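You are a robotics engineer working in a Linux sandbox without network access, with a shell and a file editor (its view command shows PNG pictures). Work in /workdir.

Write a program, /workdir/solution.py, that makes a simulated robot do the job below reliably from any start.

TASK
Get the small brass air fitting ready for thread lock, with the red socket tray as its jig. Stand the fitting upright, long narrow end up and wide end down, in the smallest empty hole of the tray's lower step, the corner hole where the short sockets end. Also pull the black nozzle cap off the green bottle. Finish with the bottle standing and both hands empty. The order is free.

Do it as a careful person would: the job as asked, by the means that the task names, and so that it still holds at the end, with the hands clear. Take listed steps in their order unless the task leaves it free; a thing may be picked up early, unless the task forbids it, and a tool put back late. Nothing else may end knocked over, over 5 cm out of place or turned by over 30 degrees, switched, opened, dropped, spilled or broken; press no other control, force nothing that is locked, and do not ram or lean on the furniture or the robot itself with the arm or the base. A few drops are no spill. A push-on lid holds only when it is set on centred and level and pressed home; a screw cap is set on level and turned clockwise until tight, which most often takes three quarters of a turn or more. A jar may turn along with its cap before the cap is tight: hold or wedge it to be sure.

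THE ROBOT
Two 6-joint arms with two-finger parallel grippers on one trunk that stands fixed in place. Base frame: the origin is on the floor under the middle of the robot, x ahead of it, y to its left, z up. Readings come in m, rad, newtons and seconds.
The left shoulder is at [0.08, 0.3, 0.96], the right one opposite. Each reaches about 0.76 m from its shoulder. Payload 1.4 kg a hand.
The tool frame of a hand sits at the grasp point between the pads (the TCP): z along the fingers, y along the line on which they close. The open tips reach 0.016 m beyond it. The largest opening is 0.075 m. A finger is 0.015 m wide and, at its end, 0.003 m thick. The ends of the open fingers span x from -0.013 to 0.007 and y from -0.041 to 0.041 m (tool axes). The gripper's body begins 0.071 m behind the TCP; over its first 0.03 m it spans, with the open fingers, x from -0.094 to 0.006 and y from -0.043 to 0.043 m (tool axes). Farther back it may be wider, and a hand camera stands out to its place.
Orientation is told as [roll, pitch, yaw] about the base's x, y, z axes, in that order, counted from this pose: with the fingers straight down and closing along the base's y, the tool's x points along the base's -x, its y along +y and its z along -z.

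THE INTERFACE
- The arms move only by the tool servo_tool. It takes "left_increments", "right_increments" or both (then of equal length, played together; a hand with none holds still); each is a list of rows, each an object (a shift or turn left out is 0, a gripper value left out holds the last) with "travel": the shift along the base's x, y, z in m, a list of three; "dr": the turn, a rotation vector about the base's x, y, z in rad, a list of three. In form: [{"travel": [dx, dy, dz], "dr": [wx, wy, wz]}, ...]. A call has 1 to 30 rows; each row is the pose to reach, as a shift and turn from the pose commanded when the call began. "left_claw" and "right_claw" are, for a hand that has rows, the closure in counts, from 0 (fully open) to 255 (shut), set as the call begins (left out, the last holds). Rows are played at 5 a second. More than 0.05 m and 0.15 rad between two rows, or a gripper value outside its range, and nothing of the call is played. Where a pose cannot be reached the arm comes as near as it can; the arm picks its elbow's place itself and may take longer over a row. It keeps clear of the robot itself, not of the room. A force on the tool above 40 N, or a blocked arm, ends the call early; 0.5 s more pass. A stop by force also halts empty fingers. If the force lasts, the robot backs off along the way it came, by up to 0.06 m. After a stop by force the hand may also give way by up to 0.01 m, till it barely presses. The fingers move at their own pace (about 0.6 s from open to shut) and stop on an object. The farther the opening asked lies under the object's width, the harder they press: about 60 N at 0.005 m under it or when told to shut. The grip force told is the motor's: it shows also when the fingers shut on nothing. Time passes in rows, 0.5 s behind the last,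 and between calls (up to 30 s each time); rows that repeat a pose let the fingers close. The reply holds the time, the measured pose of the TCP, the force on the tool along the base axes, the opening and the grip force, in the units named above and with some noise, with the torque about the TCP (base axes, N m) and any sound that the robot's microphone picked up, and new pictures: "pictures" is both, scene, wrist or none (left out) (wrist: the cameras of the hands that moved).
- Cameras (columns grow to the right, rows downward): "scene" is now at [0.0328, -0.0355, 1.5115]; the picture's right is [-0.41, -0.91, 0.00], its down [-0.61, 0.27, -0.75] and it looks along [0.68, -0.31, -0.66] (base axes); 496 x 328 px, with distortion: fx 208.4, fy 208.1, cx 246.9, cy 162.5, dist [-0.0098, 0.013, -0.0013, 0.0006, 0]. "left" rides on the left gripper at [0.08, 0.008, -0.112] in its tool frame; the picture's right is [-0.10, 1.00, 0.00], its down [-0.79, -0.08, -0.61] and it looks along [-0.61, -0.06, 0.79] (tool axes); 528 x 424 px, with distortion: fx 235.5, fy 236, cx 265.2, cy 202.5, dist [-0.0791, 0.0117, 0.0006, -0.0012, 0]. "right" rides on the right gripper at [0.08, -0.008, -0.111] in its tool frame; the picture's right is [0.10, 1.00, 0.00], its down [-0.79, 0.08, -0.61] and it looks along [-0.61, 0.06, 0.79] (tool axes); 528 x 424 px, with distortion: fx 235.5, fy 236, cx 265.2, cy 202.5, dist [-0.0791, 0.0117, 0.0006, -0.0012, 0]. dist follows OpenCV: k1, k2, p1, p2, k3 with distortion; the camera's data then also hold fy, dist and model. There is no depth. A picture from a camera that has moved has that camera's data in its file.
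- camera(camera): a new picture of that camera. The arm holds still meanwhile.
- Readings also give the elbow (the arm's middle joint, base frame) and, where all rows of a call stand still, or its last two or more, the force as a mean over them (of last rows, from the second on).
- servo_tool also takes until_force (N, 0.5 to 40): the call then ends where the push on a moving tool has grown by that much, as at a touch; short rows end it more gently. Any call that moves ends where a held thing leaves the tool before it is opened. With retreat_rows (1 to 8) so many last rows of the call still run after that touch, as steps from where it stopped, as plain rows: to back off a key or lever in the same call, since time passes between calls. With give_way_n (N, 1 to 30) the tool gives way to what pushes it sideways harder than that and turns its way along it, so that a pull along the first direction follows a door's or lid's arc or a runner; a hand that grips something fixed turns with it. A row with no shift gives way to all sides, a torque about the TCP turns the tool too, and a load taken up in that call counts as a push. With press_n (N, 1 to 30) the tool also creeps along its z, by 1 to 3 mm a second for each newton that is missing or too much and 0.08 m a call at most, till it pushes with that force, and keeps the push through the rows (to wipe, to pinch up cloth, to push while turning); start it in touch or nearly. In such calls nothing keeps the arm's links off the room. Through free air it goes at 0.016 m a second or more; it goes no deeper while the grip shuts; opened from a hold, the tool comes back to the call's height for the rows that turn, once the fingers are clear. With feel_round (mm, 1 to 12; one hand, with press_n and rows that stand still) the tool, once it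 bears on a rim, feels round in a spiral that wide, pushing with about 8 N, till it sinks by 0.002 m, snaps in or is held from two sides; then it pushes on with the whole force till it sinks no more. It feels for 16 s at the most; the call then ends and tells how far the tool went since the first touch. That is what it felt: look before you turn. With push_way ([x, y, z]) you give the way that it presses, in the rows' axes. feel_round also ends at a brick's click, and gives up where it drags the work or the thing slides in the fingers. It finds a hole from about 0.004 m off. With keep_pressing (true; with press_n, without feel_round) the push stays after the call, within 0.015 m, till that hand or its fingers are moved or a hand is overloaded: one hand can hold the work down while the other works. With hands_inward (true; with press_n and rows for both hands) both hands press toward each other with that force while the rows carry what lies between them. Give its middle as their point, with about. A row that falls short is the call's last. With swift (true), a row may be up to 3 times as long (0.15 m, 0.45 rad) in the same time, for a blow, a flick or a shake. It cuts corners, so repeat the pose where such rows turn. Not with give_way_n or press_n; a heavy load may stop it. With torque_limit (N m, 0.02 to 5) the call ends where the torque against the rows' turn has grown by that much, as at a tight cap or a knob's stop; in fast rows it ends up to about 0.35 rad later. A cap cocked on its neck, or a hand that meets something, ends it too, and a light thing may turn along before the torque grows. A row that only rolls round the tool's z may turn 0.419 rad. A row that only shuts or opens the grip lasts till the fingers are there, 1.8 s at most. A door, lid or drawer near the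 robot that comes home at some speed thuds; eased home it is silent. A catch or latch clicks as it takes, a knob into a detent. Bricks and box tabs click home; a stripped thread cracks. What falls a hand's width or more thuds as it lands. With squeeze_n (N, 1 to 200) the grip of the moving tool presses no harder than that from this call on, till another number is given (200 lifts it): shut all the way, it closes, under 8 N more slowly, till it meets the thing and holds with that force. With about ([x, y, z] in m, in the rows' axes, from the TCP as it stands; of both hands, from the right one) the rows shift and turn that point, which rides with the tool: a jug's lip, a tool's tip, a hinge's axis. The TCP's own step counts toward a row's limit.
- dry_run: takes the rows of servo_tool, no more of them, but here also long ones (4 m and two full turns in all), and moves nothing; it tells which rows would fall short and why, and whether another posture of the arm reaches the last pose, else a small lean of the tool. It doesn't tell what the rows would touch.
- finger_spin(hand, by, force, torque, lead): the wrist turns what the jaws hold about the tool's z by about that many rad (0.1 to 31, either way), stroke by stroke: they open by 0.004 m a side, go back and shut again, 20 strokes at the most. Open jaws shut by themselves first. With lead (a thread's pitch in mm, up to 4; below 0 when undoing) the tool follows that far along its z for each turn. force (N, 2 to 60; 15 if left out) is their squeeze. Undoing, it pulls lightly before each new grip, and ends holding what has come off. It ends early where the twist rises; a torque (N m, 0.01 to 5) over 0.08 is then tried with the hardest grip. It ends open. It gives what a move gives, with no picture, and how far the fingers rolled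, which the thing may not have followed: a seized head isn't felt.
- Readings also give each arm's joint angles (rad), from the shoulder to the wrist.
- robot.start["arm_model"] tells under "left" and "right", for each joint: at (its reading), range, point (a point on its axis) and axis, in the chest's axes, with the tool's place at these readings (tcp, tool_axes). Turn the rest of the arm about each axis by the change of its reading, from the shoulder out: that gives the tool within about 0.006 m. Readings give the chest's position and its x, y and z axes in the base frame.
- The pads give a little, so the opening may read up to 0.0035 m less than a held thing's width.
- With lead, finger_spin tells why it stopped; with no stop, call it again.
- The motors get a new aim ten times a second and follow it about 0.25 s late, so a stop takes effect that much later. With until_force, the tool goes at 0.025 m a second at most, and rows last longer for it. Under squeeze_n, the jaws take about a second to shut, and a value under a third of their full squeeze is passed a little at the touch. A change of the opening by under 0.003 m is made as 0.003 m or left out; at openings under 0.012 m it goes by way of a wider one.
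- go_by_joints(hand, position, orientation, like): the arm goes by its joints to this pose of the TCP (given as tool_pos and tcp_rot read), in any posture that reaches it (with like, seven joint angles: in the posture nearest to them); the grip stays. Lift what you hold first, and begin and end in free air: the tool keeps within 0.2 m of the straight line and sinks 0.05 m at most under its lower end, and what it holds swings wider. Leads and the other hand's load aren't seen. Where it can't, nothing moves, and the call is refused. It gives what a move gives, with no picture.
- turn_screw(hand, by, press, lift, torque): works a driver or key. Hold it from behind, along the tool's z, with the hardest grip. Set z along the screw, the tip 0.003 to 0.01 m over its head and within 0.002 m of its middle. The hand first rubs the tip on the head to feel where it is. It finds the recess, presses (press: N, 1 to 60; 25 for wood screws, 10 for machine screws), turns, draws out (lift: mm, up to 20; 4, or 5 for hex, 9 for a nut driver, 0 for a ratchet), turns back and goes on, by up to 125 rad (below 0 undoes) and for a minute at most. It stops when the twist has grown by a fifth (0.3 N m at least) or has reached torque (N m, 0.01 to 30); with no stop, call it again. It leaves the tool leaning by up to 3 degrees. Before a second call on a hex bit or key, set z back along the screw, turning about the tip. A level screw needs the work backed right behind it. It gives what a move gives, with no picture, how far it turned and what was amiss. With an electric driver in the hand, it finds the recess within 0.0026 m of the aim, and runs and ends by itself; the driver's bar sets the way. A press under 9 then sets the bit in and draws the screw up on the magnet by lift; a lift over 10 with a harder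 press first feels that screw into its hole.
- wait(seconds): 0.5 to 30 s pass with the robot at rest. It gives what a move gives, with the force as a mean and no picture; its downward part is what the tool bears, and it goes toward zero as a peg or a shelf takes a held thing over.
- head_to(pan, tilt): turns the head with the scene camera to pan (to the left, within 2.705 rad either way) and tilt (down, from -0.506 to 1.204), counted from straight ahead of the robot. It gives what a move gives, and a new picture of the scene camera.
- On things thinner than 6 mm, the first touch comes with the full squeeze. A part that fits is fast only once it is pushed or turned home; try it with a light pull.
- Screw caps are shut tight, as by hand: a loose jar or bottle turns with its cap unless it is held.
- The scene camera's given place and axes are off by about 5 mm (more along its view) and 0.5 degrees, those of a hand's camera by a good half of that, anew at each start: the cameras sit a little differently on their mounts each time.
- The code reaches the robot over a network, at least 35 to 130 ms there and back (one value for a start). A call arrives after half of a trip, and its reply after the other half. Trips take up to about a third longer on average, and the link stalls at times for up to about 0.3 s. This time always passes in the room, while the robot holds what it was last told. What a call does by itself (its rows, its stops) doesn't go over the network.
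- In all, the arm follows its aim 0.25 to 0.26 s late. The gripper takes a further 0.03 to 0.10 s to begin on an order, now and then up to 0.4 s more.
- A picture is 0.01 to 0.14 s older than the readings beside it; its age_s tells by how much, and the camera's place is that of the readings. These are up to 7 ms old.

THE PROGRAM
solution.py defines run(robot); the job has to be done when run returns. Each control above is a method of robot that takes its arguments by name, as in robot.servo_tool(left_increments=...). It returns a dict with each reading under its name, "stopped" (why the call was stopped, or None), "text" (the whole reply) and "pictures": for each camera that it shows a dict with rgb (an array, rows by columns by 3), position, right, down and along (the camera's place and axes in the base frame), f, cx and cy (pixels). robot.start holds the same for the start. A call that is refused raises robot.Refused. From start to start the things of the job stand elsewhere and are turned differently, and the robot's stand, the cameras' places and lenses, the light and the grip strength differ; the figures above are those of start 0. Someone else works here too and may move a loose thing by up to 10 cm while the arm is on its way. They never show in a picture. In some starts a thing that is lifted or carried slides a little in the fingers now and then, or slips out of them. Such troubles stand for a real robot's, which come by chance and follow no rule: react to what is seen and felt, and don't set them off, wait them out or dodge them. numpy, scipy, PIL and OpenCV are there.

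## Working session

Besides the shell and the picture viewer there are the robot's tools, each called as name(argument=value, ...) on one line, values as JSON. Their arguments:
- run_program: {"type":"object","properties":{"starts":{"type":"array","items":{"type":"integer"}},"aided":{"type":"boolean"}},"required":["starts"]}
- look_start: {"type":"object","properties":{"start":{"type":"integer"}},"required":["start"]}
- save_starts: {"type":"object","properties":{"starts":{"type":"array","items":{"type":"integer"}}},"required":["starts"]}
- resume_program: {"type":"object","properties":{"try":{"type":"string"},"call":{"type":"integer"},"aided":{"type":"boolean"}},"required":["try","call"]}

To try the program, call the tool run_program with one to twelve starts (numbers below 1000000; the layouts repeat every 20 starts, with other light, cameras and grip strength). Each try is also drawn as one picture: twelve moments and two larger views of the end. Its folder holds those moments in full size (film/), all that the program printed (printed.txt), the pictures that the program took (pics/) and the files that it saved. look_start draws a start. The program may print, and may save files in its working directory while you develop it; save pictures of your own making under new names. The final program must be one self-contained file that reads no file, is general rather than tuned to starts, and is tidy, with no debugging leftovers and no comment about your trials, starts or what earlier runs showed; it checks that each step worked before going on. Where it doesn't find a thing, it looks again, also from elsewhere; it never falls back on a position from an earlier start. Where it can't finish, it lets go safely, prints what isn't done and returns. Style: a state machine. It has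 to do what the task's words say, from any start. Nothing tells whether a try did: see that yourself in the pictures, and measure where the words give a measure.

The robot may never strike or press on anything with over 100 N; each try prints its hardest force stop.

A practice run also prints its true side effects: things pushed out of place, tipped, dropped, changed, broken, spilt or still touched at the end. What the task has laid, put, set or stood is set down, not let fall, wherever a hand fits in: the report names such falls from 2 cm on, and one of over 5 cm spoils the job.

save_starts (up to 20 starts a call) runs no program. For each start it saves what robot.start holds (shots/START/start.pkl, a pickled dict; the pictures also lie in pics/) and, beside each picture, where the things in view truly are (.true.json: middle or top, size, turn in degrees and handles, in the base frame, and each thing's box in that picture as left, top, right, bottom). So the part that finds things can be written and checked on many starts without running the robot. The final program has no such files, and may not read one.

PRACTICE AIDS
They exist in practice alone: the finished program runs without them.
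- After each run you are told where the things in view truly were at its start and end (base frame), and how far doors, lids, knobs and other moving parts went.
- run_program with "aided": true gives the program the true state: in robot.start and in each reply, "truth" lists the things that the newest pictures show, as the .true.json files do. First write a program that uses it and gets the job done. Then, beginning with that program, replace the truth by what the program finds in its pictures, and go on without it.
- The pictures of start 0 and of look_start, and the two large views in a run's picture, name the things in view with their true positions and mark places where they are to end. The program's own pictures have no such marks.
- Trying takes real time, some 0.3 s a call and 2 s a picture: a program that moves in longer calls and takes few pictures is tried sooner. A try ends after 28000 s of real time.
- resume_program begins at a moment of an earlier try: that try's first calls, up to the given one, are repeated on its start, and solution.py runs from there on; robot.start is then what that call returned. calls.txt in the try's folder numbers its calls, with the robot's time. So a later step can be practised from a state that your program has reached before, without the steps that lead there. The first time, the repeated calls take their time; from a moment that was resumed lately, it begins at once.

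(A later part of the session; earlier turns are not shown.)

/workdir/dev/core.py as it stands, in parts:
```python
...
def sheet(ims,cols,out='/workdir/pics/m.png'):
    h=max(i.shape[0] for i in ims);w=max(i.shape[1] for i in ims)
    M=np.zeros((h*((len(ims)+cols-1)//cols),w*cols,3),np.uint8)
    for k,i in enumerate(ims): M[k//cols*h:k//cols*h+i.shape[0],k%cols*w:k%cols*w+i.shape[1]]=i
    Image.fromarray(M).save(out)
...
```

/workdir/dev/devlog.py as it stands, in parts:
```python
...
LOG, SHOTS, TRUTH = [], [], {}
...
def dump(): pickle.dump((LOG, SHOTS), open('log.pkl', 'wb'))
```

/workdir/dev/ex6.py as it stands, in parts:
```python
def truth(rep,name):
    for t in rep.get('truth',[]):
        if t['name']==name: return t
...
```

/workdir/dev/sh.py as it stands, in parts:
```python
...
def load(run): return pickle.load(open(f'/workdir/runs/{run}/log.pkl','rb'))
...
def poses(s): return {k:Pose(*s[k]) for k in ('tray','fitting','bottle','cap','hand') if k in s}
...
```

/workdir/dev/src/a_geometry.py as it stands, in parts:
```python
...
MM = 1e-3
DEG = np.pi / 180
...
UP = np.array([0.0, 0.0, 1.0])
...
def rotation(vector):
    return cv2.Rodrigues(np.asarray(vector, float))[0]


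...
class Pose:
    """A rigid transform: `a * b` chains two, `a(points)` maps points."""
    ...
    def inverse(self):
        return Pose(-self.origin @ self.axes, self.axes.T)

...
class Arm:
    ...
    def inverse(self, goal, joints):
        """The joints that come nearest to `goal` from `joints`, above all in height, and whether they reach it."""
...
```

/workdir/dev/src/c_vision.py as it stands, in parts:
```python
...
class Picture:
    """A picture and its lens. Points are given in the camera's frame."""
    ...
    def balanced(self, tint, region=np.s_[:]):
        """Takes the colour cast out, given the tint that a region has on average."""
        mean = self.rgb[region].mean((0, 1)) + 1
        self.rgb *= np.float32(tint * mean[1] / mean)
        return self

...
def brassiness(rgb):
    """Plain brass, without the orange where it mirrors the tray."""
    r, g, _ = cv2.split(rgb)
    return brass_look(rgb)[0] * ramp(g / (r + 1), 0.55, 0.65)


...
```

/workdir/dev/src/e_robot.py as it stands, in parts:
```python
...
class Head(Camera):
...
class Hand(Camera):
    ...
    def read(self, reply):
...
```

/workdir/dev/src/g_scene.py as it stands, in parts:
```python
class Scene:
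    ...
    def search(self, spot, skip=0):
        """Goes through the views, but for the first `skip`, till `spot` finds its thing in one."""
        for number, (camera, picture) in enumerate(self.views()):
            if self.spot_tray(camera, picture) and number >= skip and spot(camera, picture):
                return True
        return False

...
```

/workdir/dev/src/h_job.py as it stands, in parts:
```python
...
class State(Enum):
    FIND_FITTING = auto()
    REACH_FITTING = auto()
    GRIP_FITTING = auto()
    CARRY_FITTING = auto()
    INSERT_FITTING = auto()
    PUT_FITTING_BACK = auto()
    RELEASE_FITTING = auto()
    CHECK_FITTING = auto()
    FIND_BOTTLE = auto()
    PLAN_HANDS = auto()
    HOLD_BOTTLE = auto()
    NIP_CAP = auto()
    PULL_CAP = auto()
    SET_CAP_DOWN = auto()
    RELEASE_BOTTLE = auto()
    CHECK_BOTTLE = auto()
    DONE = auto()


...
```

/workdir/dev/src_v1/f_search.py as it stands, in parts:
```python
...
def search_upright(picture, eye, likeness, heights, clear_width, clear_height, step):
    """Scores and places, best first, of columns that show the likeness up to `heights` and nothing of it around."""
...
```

run_program(starts=[112,233,344,467,586,602,725,849,951,1074,1195,1216], aided=true)

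```text
start 112: the program ran to its end; ended at 180 s after 139 calls; force stops 0; side effects: none; picture: runs/013_start112/film.png
truly, at the start (base frame, m): brass air fitting middle [0.586, -0.166, 0.913], turned -64.0 degrees; red tray front row 1/4 hole top [0.687, -0.126, 0.904], turned -105.0 degrees; thread lock bottle middle [0.514, 0.14, 0.975], turned 99.0 degrees; nozzle cap middle [0.514, 0.14, 1.039], turned 99.0 degrees; short socket middle [0.693, -0.106, 0.917], turned -111.0 degrees; short socket middle [0.699, -0.086, 0.917], turned -131.0 degrees
truly, at the end (base frame, m): red tray front row 1/4 hole top [0.687, -0.126, 0.904], turned -105.0 degrees; thread lock bottle middle [0.513, 0.142, 0.975], turned 94.0 degrees; tester hex middle [0.553, -0.738, 0.95], turned to 0.0 degrees (shut 0.0, open 60.0); red peak pointer middle [0.598, -0.717, 0.946], turned to 0.0 degrees (shut 0.0, open 62.0); nozzle cap middle [0.628, 0.255, 0.925], turned 130.0 degrees
truly, parts that move: tester hex turns from 0 (shut) to 60 (open) degrees: 0 at the start, 0 to 0 on the way, 0 at the end; red peak pointer turns from 0 (shut) to 62 (open) degrees: 0 at the start, 0 to 0 on the way, 0 at the end
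FINDf REACf GRIPf CARRf INSEf RELEf CHECf FINDb PLANh HOLDb NIP_c PULLc SET_d RELEb CHECb | Done.

start 233: the program ran to its end; ended at 181 s after 137 calls; force stops 0; side effects: none; picture: runs/013_start233/film.png
truly, at the start (base frame, m): brass air fitting middle [0.563, -0.274, 0.913], turned -125.0 degrees; red tray front row 1/4 hole top [0.687, -0.176, 0.904], turned -105.0 degrees; thread lock bottle middle [0.547, 0.112, 0.975], turned -178.0 degrees; nozzle cap middle [0.547, 0.112, 1.039], turned -178.0 degrees; short socket middle [0.693, -0.156, 0.917], turned -111.0 degrees; short socket middle [0.699, -0.136, 0.917], turned -131.0 degrees; short socket middle [0.704, -0.116, 0.917], turned -107.0 degrees; grease brush middle [0.541, 0.672, 0.903], turned -82.0 degrees
truly, at the end (base frame, m): red tray front row 1/4 hole top [0.687, -0.176, 0.904], turned -105.0 degrees; thread lock bottle middle [0.546, 0.113, 0.975], turned -178.0 degrees; grease brush middle [0.541, 0.672, 0.903], turned -82.0 degrees; tester hex middle [0.553, -0.788, 0.95], turned to 0.0 degrees (shut 0.0, open 60.0); red peak pointer middle [0.598, -0.767, 0.946], turned to 0.0 degrees (shut 0.0, open 62.0); hand ratchet middle [0.65, 0.718, 0.91], turned -90.0 degrees
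truly, parts that move: tester hex turns from 0 (shut) to 60 (open) degrees: 0 at the start, 0 to 0 on the way, 0 at the end; red peak pointer turns from 0 (shut) to 62 (open) degrees: 0 at the start, 0 to 0 on the way, 0 at the end
FINDf REACf GRIPf CARRf INSEf RELEf CHECf FINDb PLANh HOLDb NIP_c PULLc SET_d RELEb CHECb | Done.

start 344: the program ran to its end; ended at 191 s after 155 calls; force stops 0; side effects: none; picture: runs/013_start344/film.png
truly, at the start (base frame, m): brass air fitting middle [0.531, -0.05, 0.913], turned -43.0 degrees; red tray front row 1/4 hole top [0.587, 0.024, 0.904], turned -105.0 degrees; thread lock bottle middle [0.37, 0.197, 0.975], turned 8.0 degrees; nozzle cap middle [0.37, 0.197, 1.039], turned 8.0 degrees; short socket middle [0.641, 0.204, 0.918], turned -103.0 degrees; short socket middle [0.633, 0.176, 0.918], turned -105.0 degrees; short socket middle [0.625, 0.15, 0.918], turned -109.0 degrees; short socket middle [0.618, 0.126, 0.918], turned -35.0 degrees; short socket middle [0.61, 0.105, 0.917], turned -139.0 degrees; short socket middle [0.604, 0.084, 0.917], turned -107.0 degrees; socket tray middle [0.654, 0.182, 0.919], turned -105.0 degrees; short socket middle [0.599, 0.064, 0.917], turned -131.0 degrees; deep socket middle [0.678, 0.185, 0.935], turned -113.0 degrees; deep socket middle [0.669, 0.158, 0.935], turned -85.0 degrees; deep socket middle [0.686, 0.212, 0.935], turned -83.0 degrees; short socket middle [0.593, 0.044, 0.917], turned -111.0 degrees
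truly, at the end (base frame, m): brass air fitting middle [0.586, 0.023, 0.917], turned -62.0 degrees; red tray front row 1/4 hole top [0.587, 0.024, 0.904], turned -105.0 degrees; thread lock bottle middle [0.365, 0.199, 0.975], turned 8.0 degrees; tester hex middle [0.453, -0.588, 0.95], turned to 0.0 degrees (shut 0.0, open 60.0); red peak pointer middle [0.498, -0.567, 0.946], turned to 0.0 degrees (shut 0.0, open 62.0); nozzle cap middle [0.506, 0.31, 0.925], turned 48.0 degrees
truly, parts that move: tester hex turns from 0 (shut) to 60 (open) degrees: 0 at the start, 0 to 0 on the way, 0 at the end; red peak pointer turns from 0 (shut) to 62 (open) degrees: 0 at the start, 0 to 0 on the way, 0 at the end
FINDf REACf GRIPf CARRf INSEf RELEf CHECf FINDb PLANh HOLDb NIP_c PULLc SET_d RELEb CHECb | Done.

start 467: the program ran to its end; ended at 239 s after 195 calls; force stops 0; side effects: none; picture: runs/013_start467/film.png
truly, at the start (base frame, m): brass air fitting middle [0.537, -0.047, 0.913], turned -104.0 degrees; red tray front row 1/4 hole top [0.587, 0.024, 0.904], turned -105.0 degrees; thread lock bottle middle [0.524, 0.161, 0.975], turned -89.0 degrees; nozzle cap middle [0.524, 0.161, 1.039], turned -89.0 degrees; tester hex middle [0.453, -0.588, 0.95], turned to 0.0 degrees (shut 0.0, open 60.0); red peak pointer middle [0.498, -0.567, 0.946], turned to 0.0 degrees (shut 0.0, open 62.0); short socket middle [0.641, 0.204, 0.918], turned -103.0 degrees; short socket middle [0.633, 0.176, 0.918], turned -105.0 degrees; short socket middle [0.625, 0.15, 0.918], turned -109.0 degrees; short socket middle [0.618, 0.126, 0.918], turned -35.0 degrees; short socket middle [0.61, 0.105, 0.917], turned -139.0 degrees; short socket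 middle [0.604, 0.084, 0.917], turned -107.0 degrees; socket tray middle [0.654, 0.182, 0.919], turned -105.0 degrees; short socket middle [0.599, 0.064, 0.917], turned -131.0 degrees; deep socket middle [0.678, 0.185, 0.935], turned -113.0 degrees; deep socket middle [0.669, 0.158, 0.935], turned -85.0 degrees
truly, at the end (base frame, m): brass air fitting middle [0.586, 0.023, 0.917], turned -127.0 degrees; red tray front row 1/4 hole top [0.587, 0.024, 0.904], turned -105.0 degrees; thread lock bottle middle [0.519, 0.162, 0.975], turned -94.0 degrees; tester hex middle [0.453, -0.588, 0.95], turned to 0.0 degrees (shut 0.0, open 60.0); red peak pointer middle [0.498, -0.567, 0.946], turned to 0.0 degrees (shut 0.0, open 62.0); nozzle cap middle [0.498, 0.311, 0.925], turned -43.0 degrees
truly, parts that move: tester hex turns from 0 (shut) to 60 (open) degrees: 0 at the start, 0 to 0 on the way, 0 at the end; red peak pointer turns from 0 (shut) to 62 (open) degrees: 0 at the start, 0 to 0 on the way, 0 at the end; parts scale tare button slides from 0 (shut) to 2 (open) mm: -0 at the start, -0 to -0 on the way, -0 at the end; vice jaw slides from 0 (shut) to 80 (open) mm: 0 at the start, 0 to 0 on the way, 0 at the end; vice screw bar turns from 0 (shut) to 200 (open) degrees: 0 at the start, 0 to 0 on the way, 0 at the end
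FINDf REACf FINDf REACf FINDf REACf FINDf REACf FINDf REACf FINDf REACf GRIPf CARRf INSEf RELEf CHECf FINDb PLANh HOLDb NIP_c PULLc SET_d RELEb CHECb | Done.

start 586: the program ran to its end; ended at 173 s after 135 calls; force stops 0; side effects: none; picture: runs/013_start586/film.png
truly, at the start (base frame, m): brass air fitting middle [0.429, -0.33, 0.913], turned 138.0 degrees; red tray front row 1/4 hole top [0.637, -0.176, 0.904], turned -105.0 degrees; thread lock bottle middle [0.569, -0.071, 0.975], turned 103.0 degrees; tester hex middle [0.503, -0.788, 0.95], turned to 0.0 degrees (shut 0.0, open 60.0); red peak pointer middle [0.548, -0.767, 0.946], turned to 0.0 degrees (shut 0.0, open 62.0); grease brush middle [0.491, 0.672, 0.903], turned -82.0 degrees
truly, at the end (base frame, m): brass air fitting middle [0.636, -0.175, 0.917], turned 147.0 degrees; red tray front row 1/4 hole top [0.637, -0.176, 0.904], turned -105.0 degrees; thread lock bottle middle [0.568, -0.074, 0.975], turned 97.0 degrees; grease brush middle [0.491, 0.672, 0.903], turned -82.0 degrees; tester hex middle [0.503, -0.788, 0.95], turned to 0.0 degrees (shut 0.0, open 60.0); red peak pointer middle [0.548, -0.767, 0.946], turned to 0.0 degrees (shut 0.0, open 62.0); nozzle cap middle [0.469, -0.19, 0.925], turned 58.0 degrees; hand ratchet middle [0.6, 0.718, 0.91], turned -90.0 degrees
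truly, parts that move: tester hex turns from 0 (shut) to 60 (open) degrees: 0 at the start, 0 to 0 on the way, 0 at the end; red peak pointer turns from 0 (shut) to 62 (open) degrees: 0 at the start, 0 to 0 on the way, 0 at the end
FINDf REACf GRIPf CARRf INSEf RELEf CHECf FINDb PLANh HOLDb NIP_c PULLc SET_d RELEb CHECb | Done.

start 602: the program ran to its end; ended at 164 s after 121 calls; force stops 0; side effects: none; picture: runs/013_start602/film.png
truly, at the start (base frame, m): brass air fitting middle [0.506, -0.372, 0.913], turned 156.0 degrees; red tray front row 1/4 hole top [0.637, -0.176, 0.904], turned -105.0 degrees; thread lock bottle middle [0.516, 0.02, 0.975], turned 1.0 degrees; tester hex middle [0.503, -0.788, 0.95], turned to 0.0 degrees (shut 0.0, open 60.0); red peak pointer middle [0.548, -0.767, 0.946], turned to 0.0 degrees (shut 0.0, open 62.0); nozzle cap middle [0.516, 0.02, 1.039], turned 1.0 degrees
truly, at the end (base frame, m): red tray front row 1/4 hole top [0.637, -0.176, 0.904], turned -105.0 degrees; thread lock bottle middle [0.516, 0.021, 0.975], turned 0.0 degrees; grease brush middle [0.491, 0.672, 0.903], turned -82.0 degrees; tester hex middle [0.503, -0.788, 0.95], turned to 0.0 degrees (shut 0.0, open 60.0); red peak pointer middle [0.548, -0.767, 0.946], turned to 0.0 degrees (shut 0.0, open 62.0); hand ratchet middle [0.6, 0.718, 0.91], turned -90.0 degrees
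truly, parts that move: tester hex turns from 0 (shut) to 60 (open) degrees: 0 at the start, 0 to 0 on the way, 0 at the end; red peak pointer turns from 0 (shut) to 62 (open) degrees: 0 at the start, 0 to 0 on the way, 0 at the end
FINDf REACf GRIPf CARRf INSEf RELEf CHECf FINDb PLANh HOLDb NIP_c PULLc SET_d RELEb CHECb | Done.

start 725: the program ran to its end; ended at 183 s after 134 calls; force stops 0; side effects: none; picture: runs/013_start725/film.png
truly, at the start (base frame, m): brass air fitting middle [0.548, -0.369, 0.913], turned 136.0 degrees; red tray front row 1/4 hole top [0.637, -0.176, 0.904], turned -105.0 degrees; thread lock bottle middle [0.46, 0.087, 0.975], turned 161.0 degrees; nozzle cap middle [0.46, 0.087, 1.039], turned 161.0 degrees; tester hex middle [0.503, -0.788, 0.95], turned to 0.0 degrees (shut 0.0, open 60.0); red peak pointer middle [0.548, -0.767, 0.946], turned to 0.0 degrees (shut 0.0, open 62.0)
truly, at the end (base frame, m): brass air fitting middle [0.636, -0.177, 0.917], turned 164.0 degrees; red tray front row 1/4 hole top [0.637, -0.176, 0.904], turned -105.0 degrees; thread lock bottle middle [0.458, 0.088, 0.975], turned 161.0 degrees; grease brush middle [0.491, 0.672, 0.903], turned -82.0 degrees; tester hex middle [0.503, -0.788, 0.95], turned to 0.0 degrees (shut 0.0, open 60.0); red peak pointer middle [0.548, -0.767, 0.946], turned to 0.0 degrees (shut 0.0, open 62.0); hand ratchet middle [0.6, 0.718, 0.91], turned -90.0 degrees; nozzle cap middle [0.578, 0.198, 0.925], turned -142.0 degrees
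truly, parts that move: tester hex turns from 0 (shut) to 60 (open) degrees: 0 at the start, 0 to 0 on the way, 0 at the end; red peak pointer turns from 0 (shut) to 62 (open) degrees: 0 at the start, 0 to 0 on the way, 0 at the end
FINDf REACf GRIPf CARRf INSEf RELEf CHECf FINDb PLANh HOLDb NIP_c PULLc SET_d RELEb CHECb | Done.

start 849: the program ran to its end; ended at 181 s after 139 calls; force stops 0; side effects: none; picture: runs/013_start849/film.png
truly, at the start (base frame, m): brass air fitting middle [0.531, -0.257, 0.913], turned 174.0 degrees; red tray front row 1/4 hole top [0.587, -0.176, 0.904], turned -105.0 degrees; thread lock bottle middle [0.491, 0.02, 0.975], turned 10.0 degrees; nozzle cap middle [0.491, 0.02, 1.039], turned 10.0 degrees; tester hex middle [0.453, -0.788, 0.95], turned to 0.0 degrees (shut 0.0, open 60.0); red peak pointer middle [0.498, -0.767, 0.946], turned to 0.0 degrees (shut 0.0, open 62.0); grease brush middle [0.441, 0.672, 0.903], turned -82.0 degrees
truly, at the end (base frame, m): red tray front row 1/4 hole top [0.587, -0.176, 0.904], turned -105.0 degrees; thread lock bottle middle [0.489, 0.019, 0.975], turned 11.0 degrees; grease brush middle [0.441, 0.672, 0.903], turned -82.0 degrees; tester hex middle [0.453, -0.788, 0.95], turned to 0.0 degrees (shut 0.0, open 60.0); red peak pointer middle [0.498, -0.767, 0.946], turned to 0.0 degrees (shut 0.0, open 62.0); hand ratchet middle [0.55, 0.718, 0.91], turned -90.0 degrees; battery pack middle [0.68, 0.599, 0.921], turned 97.0 degrees; cordless ratchet trigger middle [0.68, 0.69, 0.946], slid to -0.0 (shut 0.0, open 0.004)
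truly, parts that move: tester hex turns from 0 (shut) to 60 (open) degrees: 0 at the start, 0 to 0 on the way, 0 at the end; red peak pointer turns from 0 (shut) to 62 (open) degrees: 0 at the start, 0 to 0 on the way, 0 at the end; cordless ratchet trigger slides from 0 (shut) to 4 (open) mm: -0 at the start, -0 to -0 on the way, -0 at the end
FINDf REACf GRIPf CARRf INSEf RELEf CHECf FINDb PLANh HOLDb NIP_c PULLc SET_d RELEb CHECb | Done.

start 951: the program ran to its end; ended at 174 s after 131 calls; force stops 0; side effects: none; picture: runs/013_start951/film.png
truly, at the start (base frame, m): brass air fitting middle [0.536, -0.206, 0.913], turned 138.0 degrees; red tray front row 1/4 hole top [0.637, -0.076, 0.904], turned -105.0 degrees; thread lock bottle middle [0.497, 0.274, 0.975], turned -2.0 degrees; nozzle cap middle [0.497, 0.274, 1.039], turned -2.0 degrees; short socket middle [0.643, -0.056, 0.917], turned -111.0 degrees; short socket middle [0.649, -0.036, 0.917], turned -131.0 degrees; short socket middle [0.691, 0.104, 0.918], turned -103.0 degrees; short socket middle [0.683, 0.076, 0.918], turned -105.0 degrees; short socket middle [0.675, 0.05, 0.918], turned -109.0 degrees; short socket middle [0.654, -0.016, 0.917], turned -107.0 degrees
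truly, at the end (base frame, m): red tray front row 1/4 hole top [0.637, -0.076, 0.904], turned -105.0 degrees; thread lock bottle middle [0.495, 0.273, 0.975], turned -2.0 degrees; tester hex middle [0.503, -0.688, 0.95], turned to 0.0 degrees (shut 0.0, open 60.0); red peak pointer middle [0.548, -0.667, 0.946], turned to 0.0 degrees (shut 0.0, open 62.0); nozzle cap middle [0.603, 0.394, 0.925], turned 56.0 degrees; grease brush middle [0.491, 0.772, 0.903], turned -82.0 degrees
truly, parts that move: tester hex turns from 0 (shut) to 60 (open) degrees: 0 at the start, 0 to 0 on the way, 0 at the end; red peak pointer turns from 0 (shut) to 62 (open) degrees: 0 at the start, 0 to 0 on the way, 0 at the end
FINDf REACf GRIPf CARRf INSEf RELEf CHECf FINDb PLANh HOLDb NIP_c PULLc SET_d RELEb CHECb | Done.

start 1074: the program ran to its end; ended at 204 s after 159 calls; force stops 0; side effects: none; picture: runs/013_start1074/film.png
truly, at the start (base frame, m): brass air fitting middle [0.49, -0.328, 0.913], turned -85.0 degrees; red tray front row 1/4 hole top [0.637, -0.176, 0.904], turned -105.0 degrees; thread lock bottle middle [0.539, 0.058, 0.975], turned 2.0 degrees; nozzle cap middle [0.539, 0.058, 1.039], turned 2.0 degrees; short socket middle [0.643, -0.156, 0.917], turned -111.0 degrees; short socket middle [0.649, -0.136, 0.917], turned -131.0 degrees; short socket middle [0.654, -0.116, 0.917], turned -107.0 degrees; short socket middle [0.66, -0.095, 0.917], turned -139.0 degrees; short socket middle [0.668, -0.074, 0.918], turned -35.0 degrees; large drive adapter middle [0.743, -0.224, 0.922], turned -62.0 degrees; short socket middle [0.675, -0.05, 0.918], turned -109.0 degrees
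truly, at the end (base frame, m): red tray front row 1/4 hole top [0.637, -0.176, 0.904], turned -105.0 degrees; thread lock bottle middle [0.536, 0.061, 0.975], turned 3.0 degrees; grease brush middle [0.491, 0.672, 0.903], turned -82.0 degrees; tester hex middle [0.503, -0.788, 0.95], turned to 0.0 degrees (shut 0.0, open 60.0); red peak pointer middle [0.548, -0.767, 0.946], turned to 0.0 degrees (shut 0.0, open 62.0); hand ratchet middle [0.6, 0.718, 0.91], turned -90.0 degrees; nozzle cap middle [0.573, 0.197, 0.925], turned 33.0 degrees
truly, parts that move: tester hex turns from 0 (shut) to 60 (open) degrees: 0 at the start, 0 to 0 on the way, 0 at the end; red peak pointer turns from 0 (shut) to 62 (open) degrees: 0 at the start, 0 to 0 on the way, 0 at the end
FINDf REACf GRIPf CARRf INSEf RELEf CHECf FINDb PLANh HOLDb NIP_c PULLc SET_d RELEb CHECb | Done.

start 1195: the program ran to its end; ended at 185 s after 137 calls; force stops 0; side effects: none; picture: runs/013_start1195/film.png
truly, at the start (base frame, m): brass air fitting middle [0.48, -0.322, 0.913], turned 84.0 degrees; red tray front row 1/4 hole top [0.587, -0.176, 0.904], turned -105.0 degrees; thread lock bottle middle [0.43, -0.038, 0.975], turned 14.0 degrees; nozzle cap middle [0.43, -0.038, 1.039], turned 14.0 degrees; tester hex middle [0.453, -0.788, 0.95], turned to 0.0 degrees (shut 0.0, open 60.0); red peak pointer middle [0.498, -0.767, 0.946], turned to 0.0 degrees (shut 0.0, open 62.0); grease brush middle [0.441, 0.672, 0.903], turned -82.0 degrees
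truly, at the end (base frame, m): brass air fitting middle [0.586, -0.176, 0.917], turned 92.0 degrees; red tray front row 1/4 hole top [0.587, -0.176, 0.904], turned -105.0 degrees; thread lock bottle middle [0.427, -0.041, 0.975], turned 13.0 degrees; grease brush middle [0.441, 0.672, 0.903], turned -82.0 degrees; tester hex middle [0.453, -0.788, 0.95], turned to 0.0 degrees (shut 0.0, open 60.0); red peak pointer middle [0.498, -0.767, 0.946], turned to 0.0 degrees (shut 0.0, open 62.0); hand ratchet middle [0.55, 0.718, 0.91], turned -90.0 degrees; nozzle cap middle [0.433, -0.178, 0.925], turned -28.0 degrees; battery pack middle [0.68, 0.599, 0.921], turned 97.0 degrees; cordless ratchet trigger middle [0.68, 0.69, 0.946], slid to -0.0 (shut 0.0, open 0.004)
truly, parts that move: tester hex turns from 0 (shut) to 60 (open) degrees: 0 at the start, 0 to 0 on the way, 0 at the end; red peak pointer turns from 0 (shut) to 62 (open) degrees: 0 at the start, 0 to 0 on the way, 0 at the end; cordless ratchet trigger slides from 0 (shut) to 4 (open) mm: -0 at the start, -0 to -0 on the way, -0 at the end
FINDf REACf GRIPf CARRf INSEf RELEf CHECf FINDb PLANh HOLDb NIP_c PULLc SET_d RELEb CHECb | Done.

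start 1216: the program ran to its end; ended at 167 s after 119 calls; force stops 0; side effects: none; picture: runs/013_start1216/film.png
truly, at the start (base frame, m): brass air fitting middle [0.533, -0.285, 0.913], turned -22.0 degrees; red tray front row 1/4 hole top [0.637, -0.126, 0.904], turned -105.0 degrees; thread lock bottle middle [0.423, 0.143, 0.975], turned -65.0 degrees; nozzle cap middle [0.423, 0.143, 1.039], turned -65.0 degrees; short socket middle [0.643, -0.106, 0.917], turned -111.0 degrees; short socket middle [0.649, -0.086, 0.917], turned -131.0 degrees; short socket middle [0.654, -0.066, 0.917], turned -107.0 degrees; short socket middle [0.66, -0.045, 0.917], turned -139.0 degrees
truly, at the end (base frame, m): brass air fitting middle [0.636, -0.127, 0.917], turned -18.0 degrees; red tray front row 1/4 hole top [0.637, -0.126, 0.904], turned -105.0 degrees; thread lock bottle middle [0.417, 0.143, 0.975], turned -68.0 degrees; tester hex middle [0.503, -0.738, 0.95], turned to 0.0 degrees (shut 0.0, open 60.0); grease brush middle [0.491, 0.722, 0.903], turned -82.0 degrees; red peak pointer middle [0.548, -0.717, 0.946], turned to 0.0 degrees (shut 0.0, open 62.0); nozzle cap middle [0.573, 0.248, 0.925], turned -51.0 degrees; hand ratchet middle [0.6, 0.768, 0.91], turned -90.0 degrees
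truly, parts that move: tester hex turns from 0 (shut) to 60 (open) degrees: 0 at the start, 0 to 0 on the way, 0 at the end; red peak pointer turns from 0 (shut) to 62 (open) degrees: 0 at the start, 0 to 0 on the way, 0 at the end
FINDf REACf GRIPf CARRf INSEf RELEf CHECf FINDb PLANh HOLDb NIP_c PULLc SET_d RELEb CHECb | Done.
```

```bash
cd /workdir/dev; cat > summ.py <<'E'
from sh import *
import re,os
for d in sorted(glob.glob(f'../runs/{sys.argv[1]}_*')):
    run=os.path.basename(d); T=open(d+'/trace.txt').read(); LOG,SH=load(run); out=run[9:].ljust(7)
    ins=T[T.find('INSERT_FITTING'):T.find('RELEASE_FITTING')]
    out+=re.search(r'plan tilt (\d+)',T).group(1)+'deg tries '+str([float(x) for x in re.findall(r'hoist to 4.0 from \S+ got (\S+)',ins)])
    e=re.findall(r'fitting ok.*err (\[.*?\]).*\n.*hoist to 4.0',ins); out+=' err '+' '.join(e)
    last={}; first={}
    for n,k,r in LOG:
        for t in r.get('truth',[]): last[t['name']]=t; first.setdefault(t['name'],t)
    if last:
        f,b,c=last['brass air fitting'],last['thread lock bottle'],last.get('nozzle cap')
        out+=f" | fit {np.round((np.array(f['centre'])-last['red tray front row 1/4 hole']['top'])*1e3)} t{f['tilt']} bottle moved {np.linalg.norm(np.array(b['centre'])-first['thread lock bottle']['centre'])*1e3:.0f} cap z {c['centre'][2]} t{c['tilt']}"
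    p=re.search(r'PULL_CAP call (\d+)',T); q=re.search(r'!! (\d+) heard pop',T)
    if p and q: out+=f' pop+{int(q.group(1))-int(p.group(1))}'
    out+=' '+' '.join(re.findall(r'nozzle (\w+ \S+)',T)); print(out)
    for l in T.splitlines():
        if ('!!' in l and 'pop' not in l) or (' NO ' in l and ' tray ' not in l and len(sys.argv)>2): print('        ',l.strip()[:150])
E
python3 summ.py 013 v
```

```text
1074   38deg tries [2.1] err [ 1.3  0.1 -0.9] | fit [ 0. -1. 13.] t0 bottle moved 4 cap z 0.925 t0 pop+14 True 1.0
112    51deg tries [1.9] err [ 1.1  0.9 -1.2] | fit [-1. -1. 13.] t0 bottle moved 2 cap z 0.925 t0 pop+13 True 1.0
         26 r fitting NO n20 s0.40 u0.6 b-0.3 est [-2.   4.4 43.9] tilt 0.6/1 err [ 0.   0.4 -0.1] dyaw -4 inhand [-0.5  0.3 10.5] w 8.7
1195   35deg tries [3.9] err [ 0.3 -0.5  0.3] | fit [-1.  0. 13.] t0 bottle moved 4 cap z 0.925 t0 pop+12 True 1.0
1216   42deg tries [4.7] err [ 1.5 -0.2 -0.5] | fit [-1. -1. 13.] t0 bottle moved 6 cap z 0.925 t0 pop+12 True 1.0
233    49deg tries [3.8] err [ 0.7  0.3 -0.4] | fit [-2. -1. 13.] t0 bottle moved 1 cap z 0.925 t0 pop+3 True 1.0
344    49deg tries [4.9] err [ 1.2  0.6 -1. ] | fit [-1. -1. 13.] t0 bottle moved 5 cap z 0.925 t0 pop+11 True 0.93
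467    50deg tries [3.8] err [ 0.9  0.3 -0.4] | fit [-1. -1. 13.] t0 bottle moved 5 cap z 0.925 t0 pop+12 True 1.0
         10 r fitting NO n16 s0.33 u2.6 b0.3 est [-182.7 -611.7   13.5] tilt 0.0/0 err [-132.7 -540.7    0.5] dyaw -16
         10 r fitting NO n21 s0.49 u1.7 b0.2 est [ -80.2 -536.7   13.5] tilt 0.0/0 err [ -30.2 -465.7    0.5] dyaw 4
         10 r fitting NO n20 s0.43 u3.3 b0.2 est [-137.7 -554.2   13.5] tilt 0.0/0 err [ -87.7 -483.2    0.5] dyaw 24
         10 r fitting NO n21 s0.55 u0.6 b0.3 est [ -12.7 -556.7   13.5] tilt 0.0/0 err [  37.3 -485.7    0.5] dyaw 24
         17 r fitting NO n16 s0.33 u2.5 b0.2 est [-184.1 -613.4   13.5] tilt 0.0/0 err [-134.1 -542.4    0.5] dyaw 24
         17 r fitting NO n20 s0.42 u3.3 b0.3 est [-139.1 -553.4   13.5] tilt 0.0/0 err [ -89.1 -482.4    0.5] dyaw -16
         17 r fitting NO n20 s0.53 u0.7 b0.3 est [ -16.6 -555.9   13.5] tilt 0.0/0 err [  33.4 -484.9    0.5] dyaw 24
         17 r fitting NO n20 s0.48 u1.6 b0.1 est [ -79.1 -535.9   13.5] tilt 0.0/0 err [ -29.1 -464.9    0.5] dyaw 4
         24 r fitting NO n16 s0.33 u2.4 b0.2 est [-182.4 -617.6   13.5] tilt 0.0/0 err [-132.4 -546.6    0.5] dyaw 4
         24 r fitting NO n18 s0.37 u3.2 b0.2 est [-139.9 -552.6   13.5] tilt 0.0/0 err [ -89.9 -481.6    0.5] dyaw -16
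         24 r fitting NO n20 s0.47 u1.7 b-0.1 est [ -79.9 -535.1   13.5] tilt 0.0/0 err [ -29.9 -464.1    0.5] dyaw 4
         24 r fitting NO n21 s0.51 u0.3 b0.3 est [ -14.9 -555.1   13.5] tilt 0.0/0 err [  35.1 -484.1    0.5] dyaw 4
         33 r fitting NO n18 s0.35 u3.0 b0.8 est [-186.8 -611.7   13.5] tilt 0.0/0 err [-136.8 -540.7    0.5] dyaw 4
         33 r fitting NO n21 s0.49 u1.7 b0.3 est [ -81.8 -541.7   13.5] tilt 0.0/0 err [ -31.8 -470.7    0.5] dyaw -16
         33 r fitting NO n18 s0.47 u0.5 b0.2 est [ -19.3 -561.7   13.5] tilt 0.0/0 err [  30.7 -490.7    0.5] dyaw 4
         33 r fitting NO n19 s0.41 u3.3 b0.4 est [-141.8 -559.2   13.5] tilt 0.0/0 err [ -91.8 -488.2    0.5] dyaw 4
         44 r fitting NO n14 s0.28 u3.1 b0.6 est [-185.4 -612.    13.5] tilt 0.0/0 err [-135.4 -541.     0.5] dyaw 24
         44 r fitting NO n21 s0.48 u1.7 b0.2 est [ -85.4 -542.    13.5] tilt 0.0/0 err [ -35.4 -471.     0.5] dyaw 24
         44 r fitting NO n19 s0.41 u3.4 b0.4 est [-142.9 -562.    13.5] tilt 0.0/0 err [ -92.9 -491.     0.5] dyaw 24
         44 r fitting NO n19 s0.50 u0.4 b0.3 est [ -20.4 -562.    13.5] tilt 0.0/0 err [  29.6 -491.     0.5] dyaw 4
586    40deg tries [3.5] err [ 1.3  0.  -0.8] | fit [-1.  1. 13.] t0 bottle moved 3 cap z 0.925 t0 pop+14 True 1.0
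602    40deg tries [2.7] err [ 1.7  0.5 -0.1] | fit [-1. -1. 13.] t0 bottle moved 1 cap z 0.925 t0 pop+3 True 1.0
         28 r fitting NO n20 s0.44 u0.9 b0.2 est [-2.8  3.8 43.1] tilt 0.1/0 err [ 1.2 -0.2  0.1] dyaw 6 inhand [-1.2  0.1 10.6] w 8.6
725    39deg tries [2.9] err [ 1.2  0.1 -1.4] | fit [-1. -1. 13.] t0 bottle moved 2 cap z 0.925 t0 pop+12 True 1.0
         113 l cap NO n64 s0.74 u6.9 b-0.1 est [-66.1 373.7  47. ] tilt 0.6/2 err [-1.1 -1.3  8. ] inhand [0.7 1.8 7.4] w 4.5
849    35deg tries [2.7] err [ 1.1  0.3 -0.8] | fit [-1. -1. 13.] t0 bottle moved 2 cap z 0.925 t0 pop+10 True 1.0
951    46deg tries [3.0] err [ 0.9  0.7 -1.4] | fit [-2.  0. 13.] t0 bottle moved 2 cap z 0.925 t0 pop+6 True 1.0
```

```bash
cd /workdir/dev; cat > heads.py <<'E'
from sh import *
import os
def heads(pref):
    for d in sorted(glob.glob(f'../runs/{pref}_*')):
        run=os.path.basename(d); LOG,SH=load(run)
        s=[s for s in SH if s['side']=='scene' and s['name']=='tray'][0]; P=poses(s)
        h=truth(LOG[0][2],'red tray front row 1/4 hole'); f=truth(LOG[s['call']][2],'brass air fitting') or truth(LOG[0][2],'brass air fitting')
        tray=Pose(np.r_[h['top'][:2],0.9],rotation(-15*DEG*UP)); p=LOG[s['call']][2]['pictures']['scene']
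        yield run,{k:v for k,v in p.items()},(lambda e:(e.origin,e.axes))(tray*P['tray'].inverse()),np.array(f['centre'])
        F=[(i,truth(r,n)['centre']) for n in ('brass air fitting',) for i,(a,k,r) in enumerate(LOG) if truth(r,n)]
if __name__=='__main__':
    H=list(heads('011'))+list(heads('013')); pickle.dump(H,open('/tmp/H.pkl','wb'))
    for run,p,eye,c in H:
        pic=Picture(p).balanced(Head.ROOM_TINT)
        R=search_upright(pic,Pose(*eye),brassiness(pic.rgb),np.arange(3,24,5)*MM,16*MM,45*MM,2.5*MM)[:3]
        print(run,[(round(float(s),2),int(np.linalg.norm(q-c[:2])*1e3)) for s,q in R])
E
python3 heads.py; python3 sh.py cap 50 60 4 3 c 013_start725:113 013_start951:$(grep "l cap" ../runs/013_start951/trace.txt | head -1 | awk '{print $1}'); cp ../pics/m.png ../pics/m2.png; grep -h " cap " ../runs/013*/trace.txt | cut -c1-130
python3 - <<'E'
from sh import *
LOG,SH=load('013_start467'); im=np.uint8(LOG[8][2]['pictures']['scene']['rgb']); sheet([cv2.resize(im,None,fx=3,fy=3,interpolation=cv2.INTER_CUBIC)],1)
E
```

```text
011_start0 [(0.77, 3), (0.17, 301), (0.17, 429)]
011_start1 [(0.7, 2), (0.15, 343), (0.13, 311)]
011_start12 [(0.81, 6), (0.28, 329), (0.25, 498)]
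011_start13 [(0.66, 8), (0.4, 819), (0.27, 257)]
011_start2 [(0.67, 6), (0.26, 741), (0.25, 938)]
011_start3 [(0.76, 6), (0.27, 174)]
011_start4 [(0.78, 9), (0.63, 553), (0.53, 495)]
011_start5 [(0.7, 4), (0.21, 272), (0.17, 491)]
011_start6 [(0.84, 8), (0.17, 237), (0.16, 198)]
011_start7 [(0.85, 3), (0.55, 543), (0.55, 495)]
011_start8 [(0.8, 6), (0.18, 436), (0.13, 339)]
011_start9 [(0.71, 8), (0.3, 407), (0.12, 415)]
013_start1074 [(0.56, 5), (0.14, 281)]
013_start112 [(0.85, 6), (0.12, 471)]
013_start1195 [(0.8, 6), (0.13, 967)]
013_start1216 [(0.79, 10), (0.46, 446), (0.3, 341)]
013_start233 [(0.53, 5), (0.23, 715), (0.22, 621)]
013_start344 [(0.79, 9), (0.64, 547), (0.57, 495)]
013_start467 [(0.65, 557), (0.51, 495), (0.48, 7)]
013_start586 [(0.49, 4), (0.13, 352)]
013_start602 [(0.82, 6), (0.29, 360), (0.27, 236)]
013_start725 [(0.78, 4), (0.25, 278), (0.25, 341)]
013_start849 [(0.84, 6), (0.2, 890)]
013_start951 [(0.61, 3), (0.16, 503), (0.15, 343)]
  134 l cap ok n58 s0.83 u2.0 b0.0 est [-63.7 369.   46.7] tilt 2.5/7 err [ 3.3 -4.  -0.3] inhand [0.7 1.  9.3] w 5.2
  116 l cap ok n65 s0.92 u0.8 b-0.2 est [-62.9 377.2  47.1] tilt 1.5/3 err [-1.9 -3.8  0.1] inhand [-0.1  0.7  8.2] w 5.3
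  106 r cap ok n43 s0.65 u0.4 b-0.1 est [-166.7   -4.8   43.5] tilt 0.6/3 err [0.3 0.2 0.5] inhand [ 1.  -0.1  7.9] w 5.5
  98 l cap ok n61 s0.82 u2.0 b0.0 est [-65.2 369.1  44.1] tilt 1.1/3 err [-0.2 -3.9  0.1] inhand [-0.  -1.4  7.2] w 5.5
  113 l cap ok n63 s0.97 u0.8 b0.0 est [-55.5 407.2  43. ] tilt 0.3/0 err [ 0.5 -3.8 -0. ] inhand [-0.3 -0.2  7.9] w 5.6
  125 l cap ok n53 s0.76 u1.3 b-0.1 est [-89.7 283.1  43.1] tilt 0.5/2 err [ 4.3 -1.9  0.1] inhand [-2.4  1.2 10. ] w 5.8
  176 l cap ok n46 s0.66 u2.6 b-0.1 est [-86.  285.3  44.6] tilt 0.9/3 err [ 2.  -0.7 -0.4] inhand [ 0.5 -0.4  8.9] w 5.6
  110 r cap ok n47 s0.69 u1.2 b0.0 est [-168.9  -13.9   43.7] tilt 1.1/6 err [ 2.1  0.1 -0.3] inhand [ 0.3  0.1 10.1] w 5.3
  93 l cap ok n45 s0.69 u0.9 b-0.3 est [-78.2 327.1  45.8] tilt 0.6/1 err [-1.2 -2.9  0.8] inhand [-1.6  1.   7.2] w 5.8
  113 l cap NO n64 s0.74 u6.9 b-0.1 est [-66.1 373.7  47. ] tilt 0.6/2 err [-1.1 -1.3  8. ] inhand [0.7 1.8 7.4] w 4.5
  112 r cap ok n39 s0.60 u0.5 b0.0 est [-149.9   65.7   44.5] tilt 0.6/2 err [ 2.1  1.7 -0.5] inhand [-1.   0.2  7.8] w 5.8
  107 l cap ok n61 s0.87 u1.2 b0.0 est [-39.9 468.7  48.5] tilt 0.5/0 err [-2.9 -1.3  1.5] inhand [-1.1  1.3  8.5] w 5.4
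```

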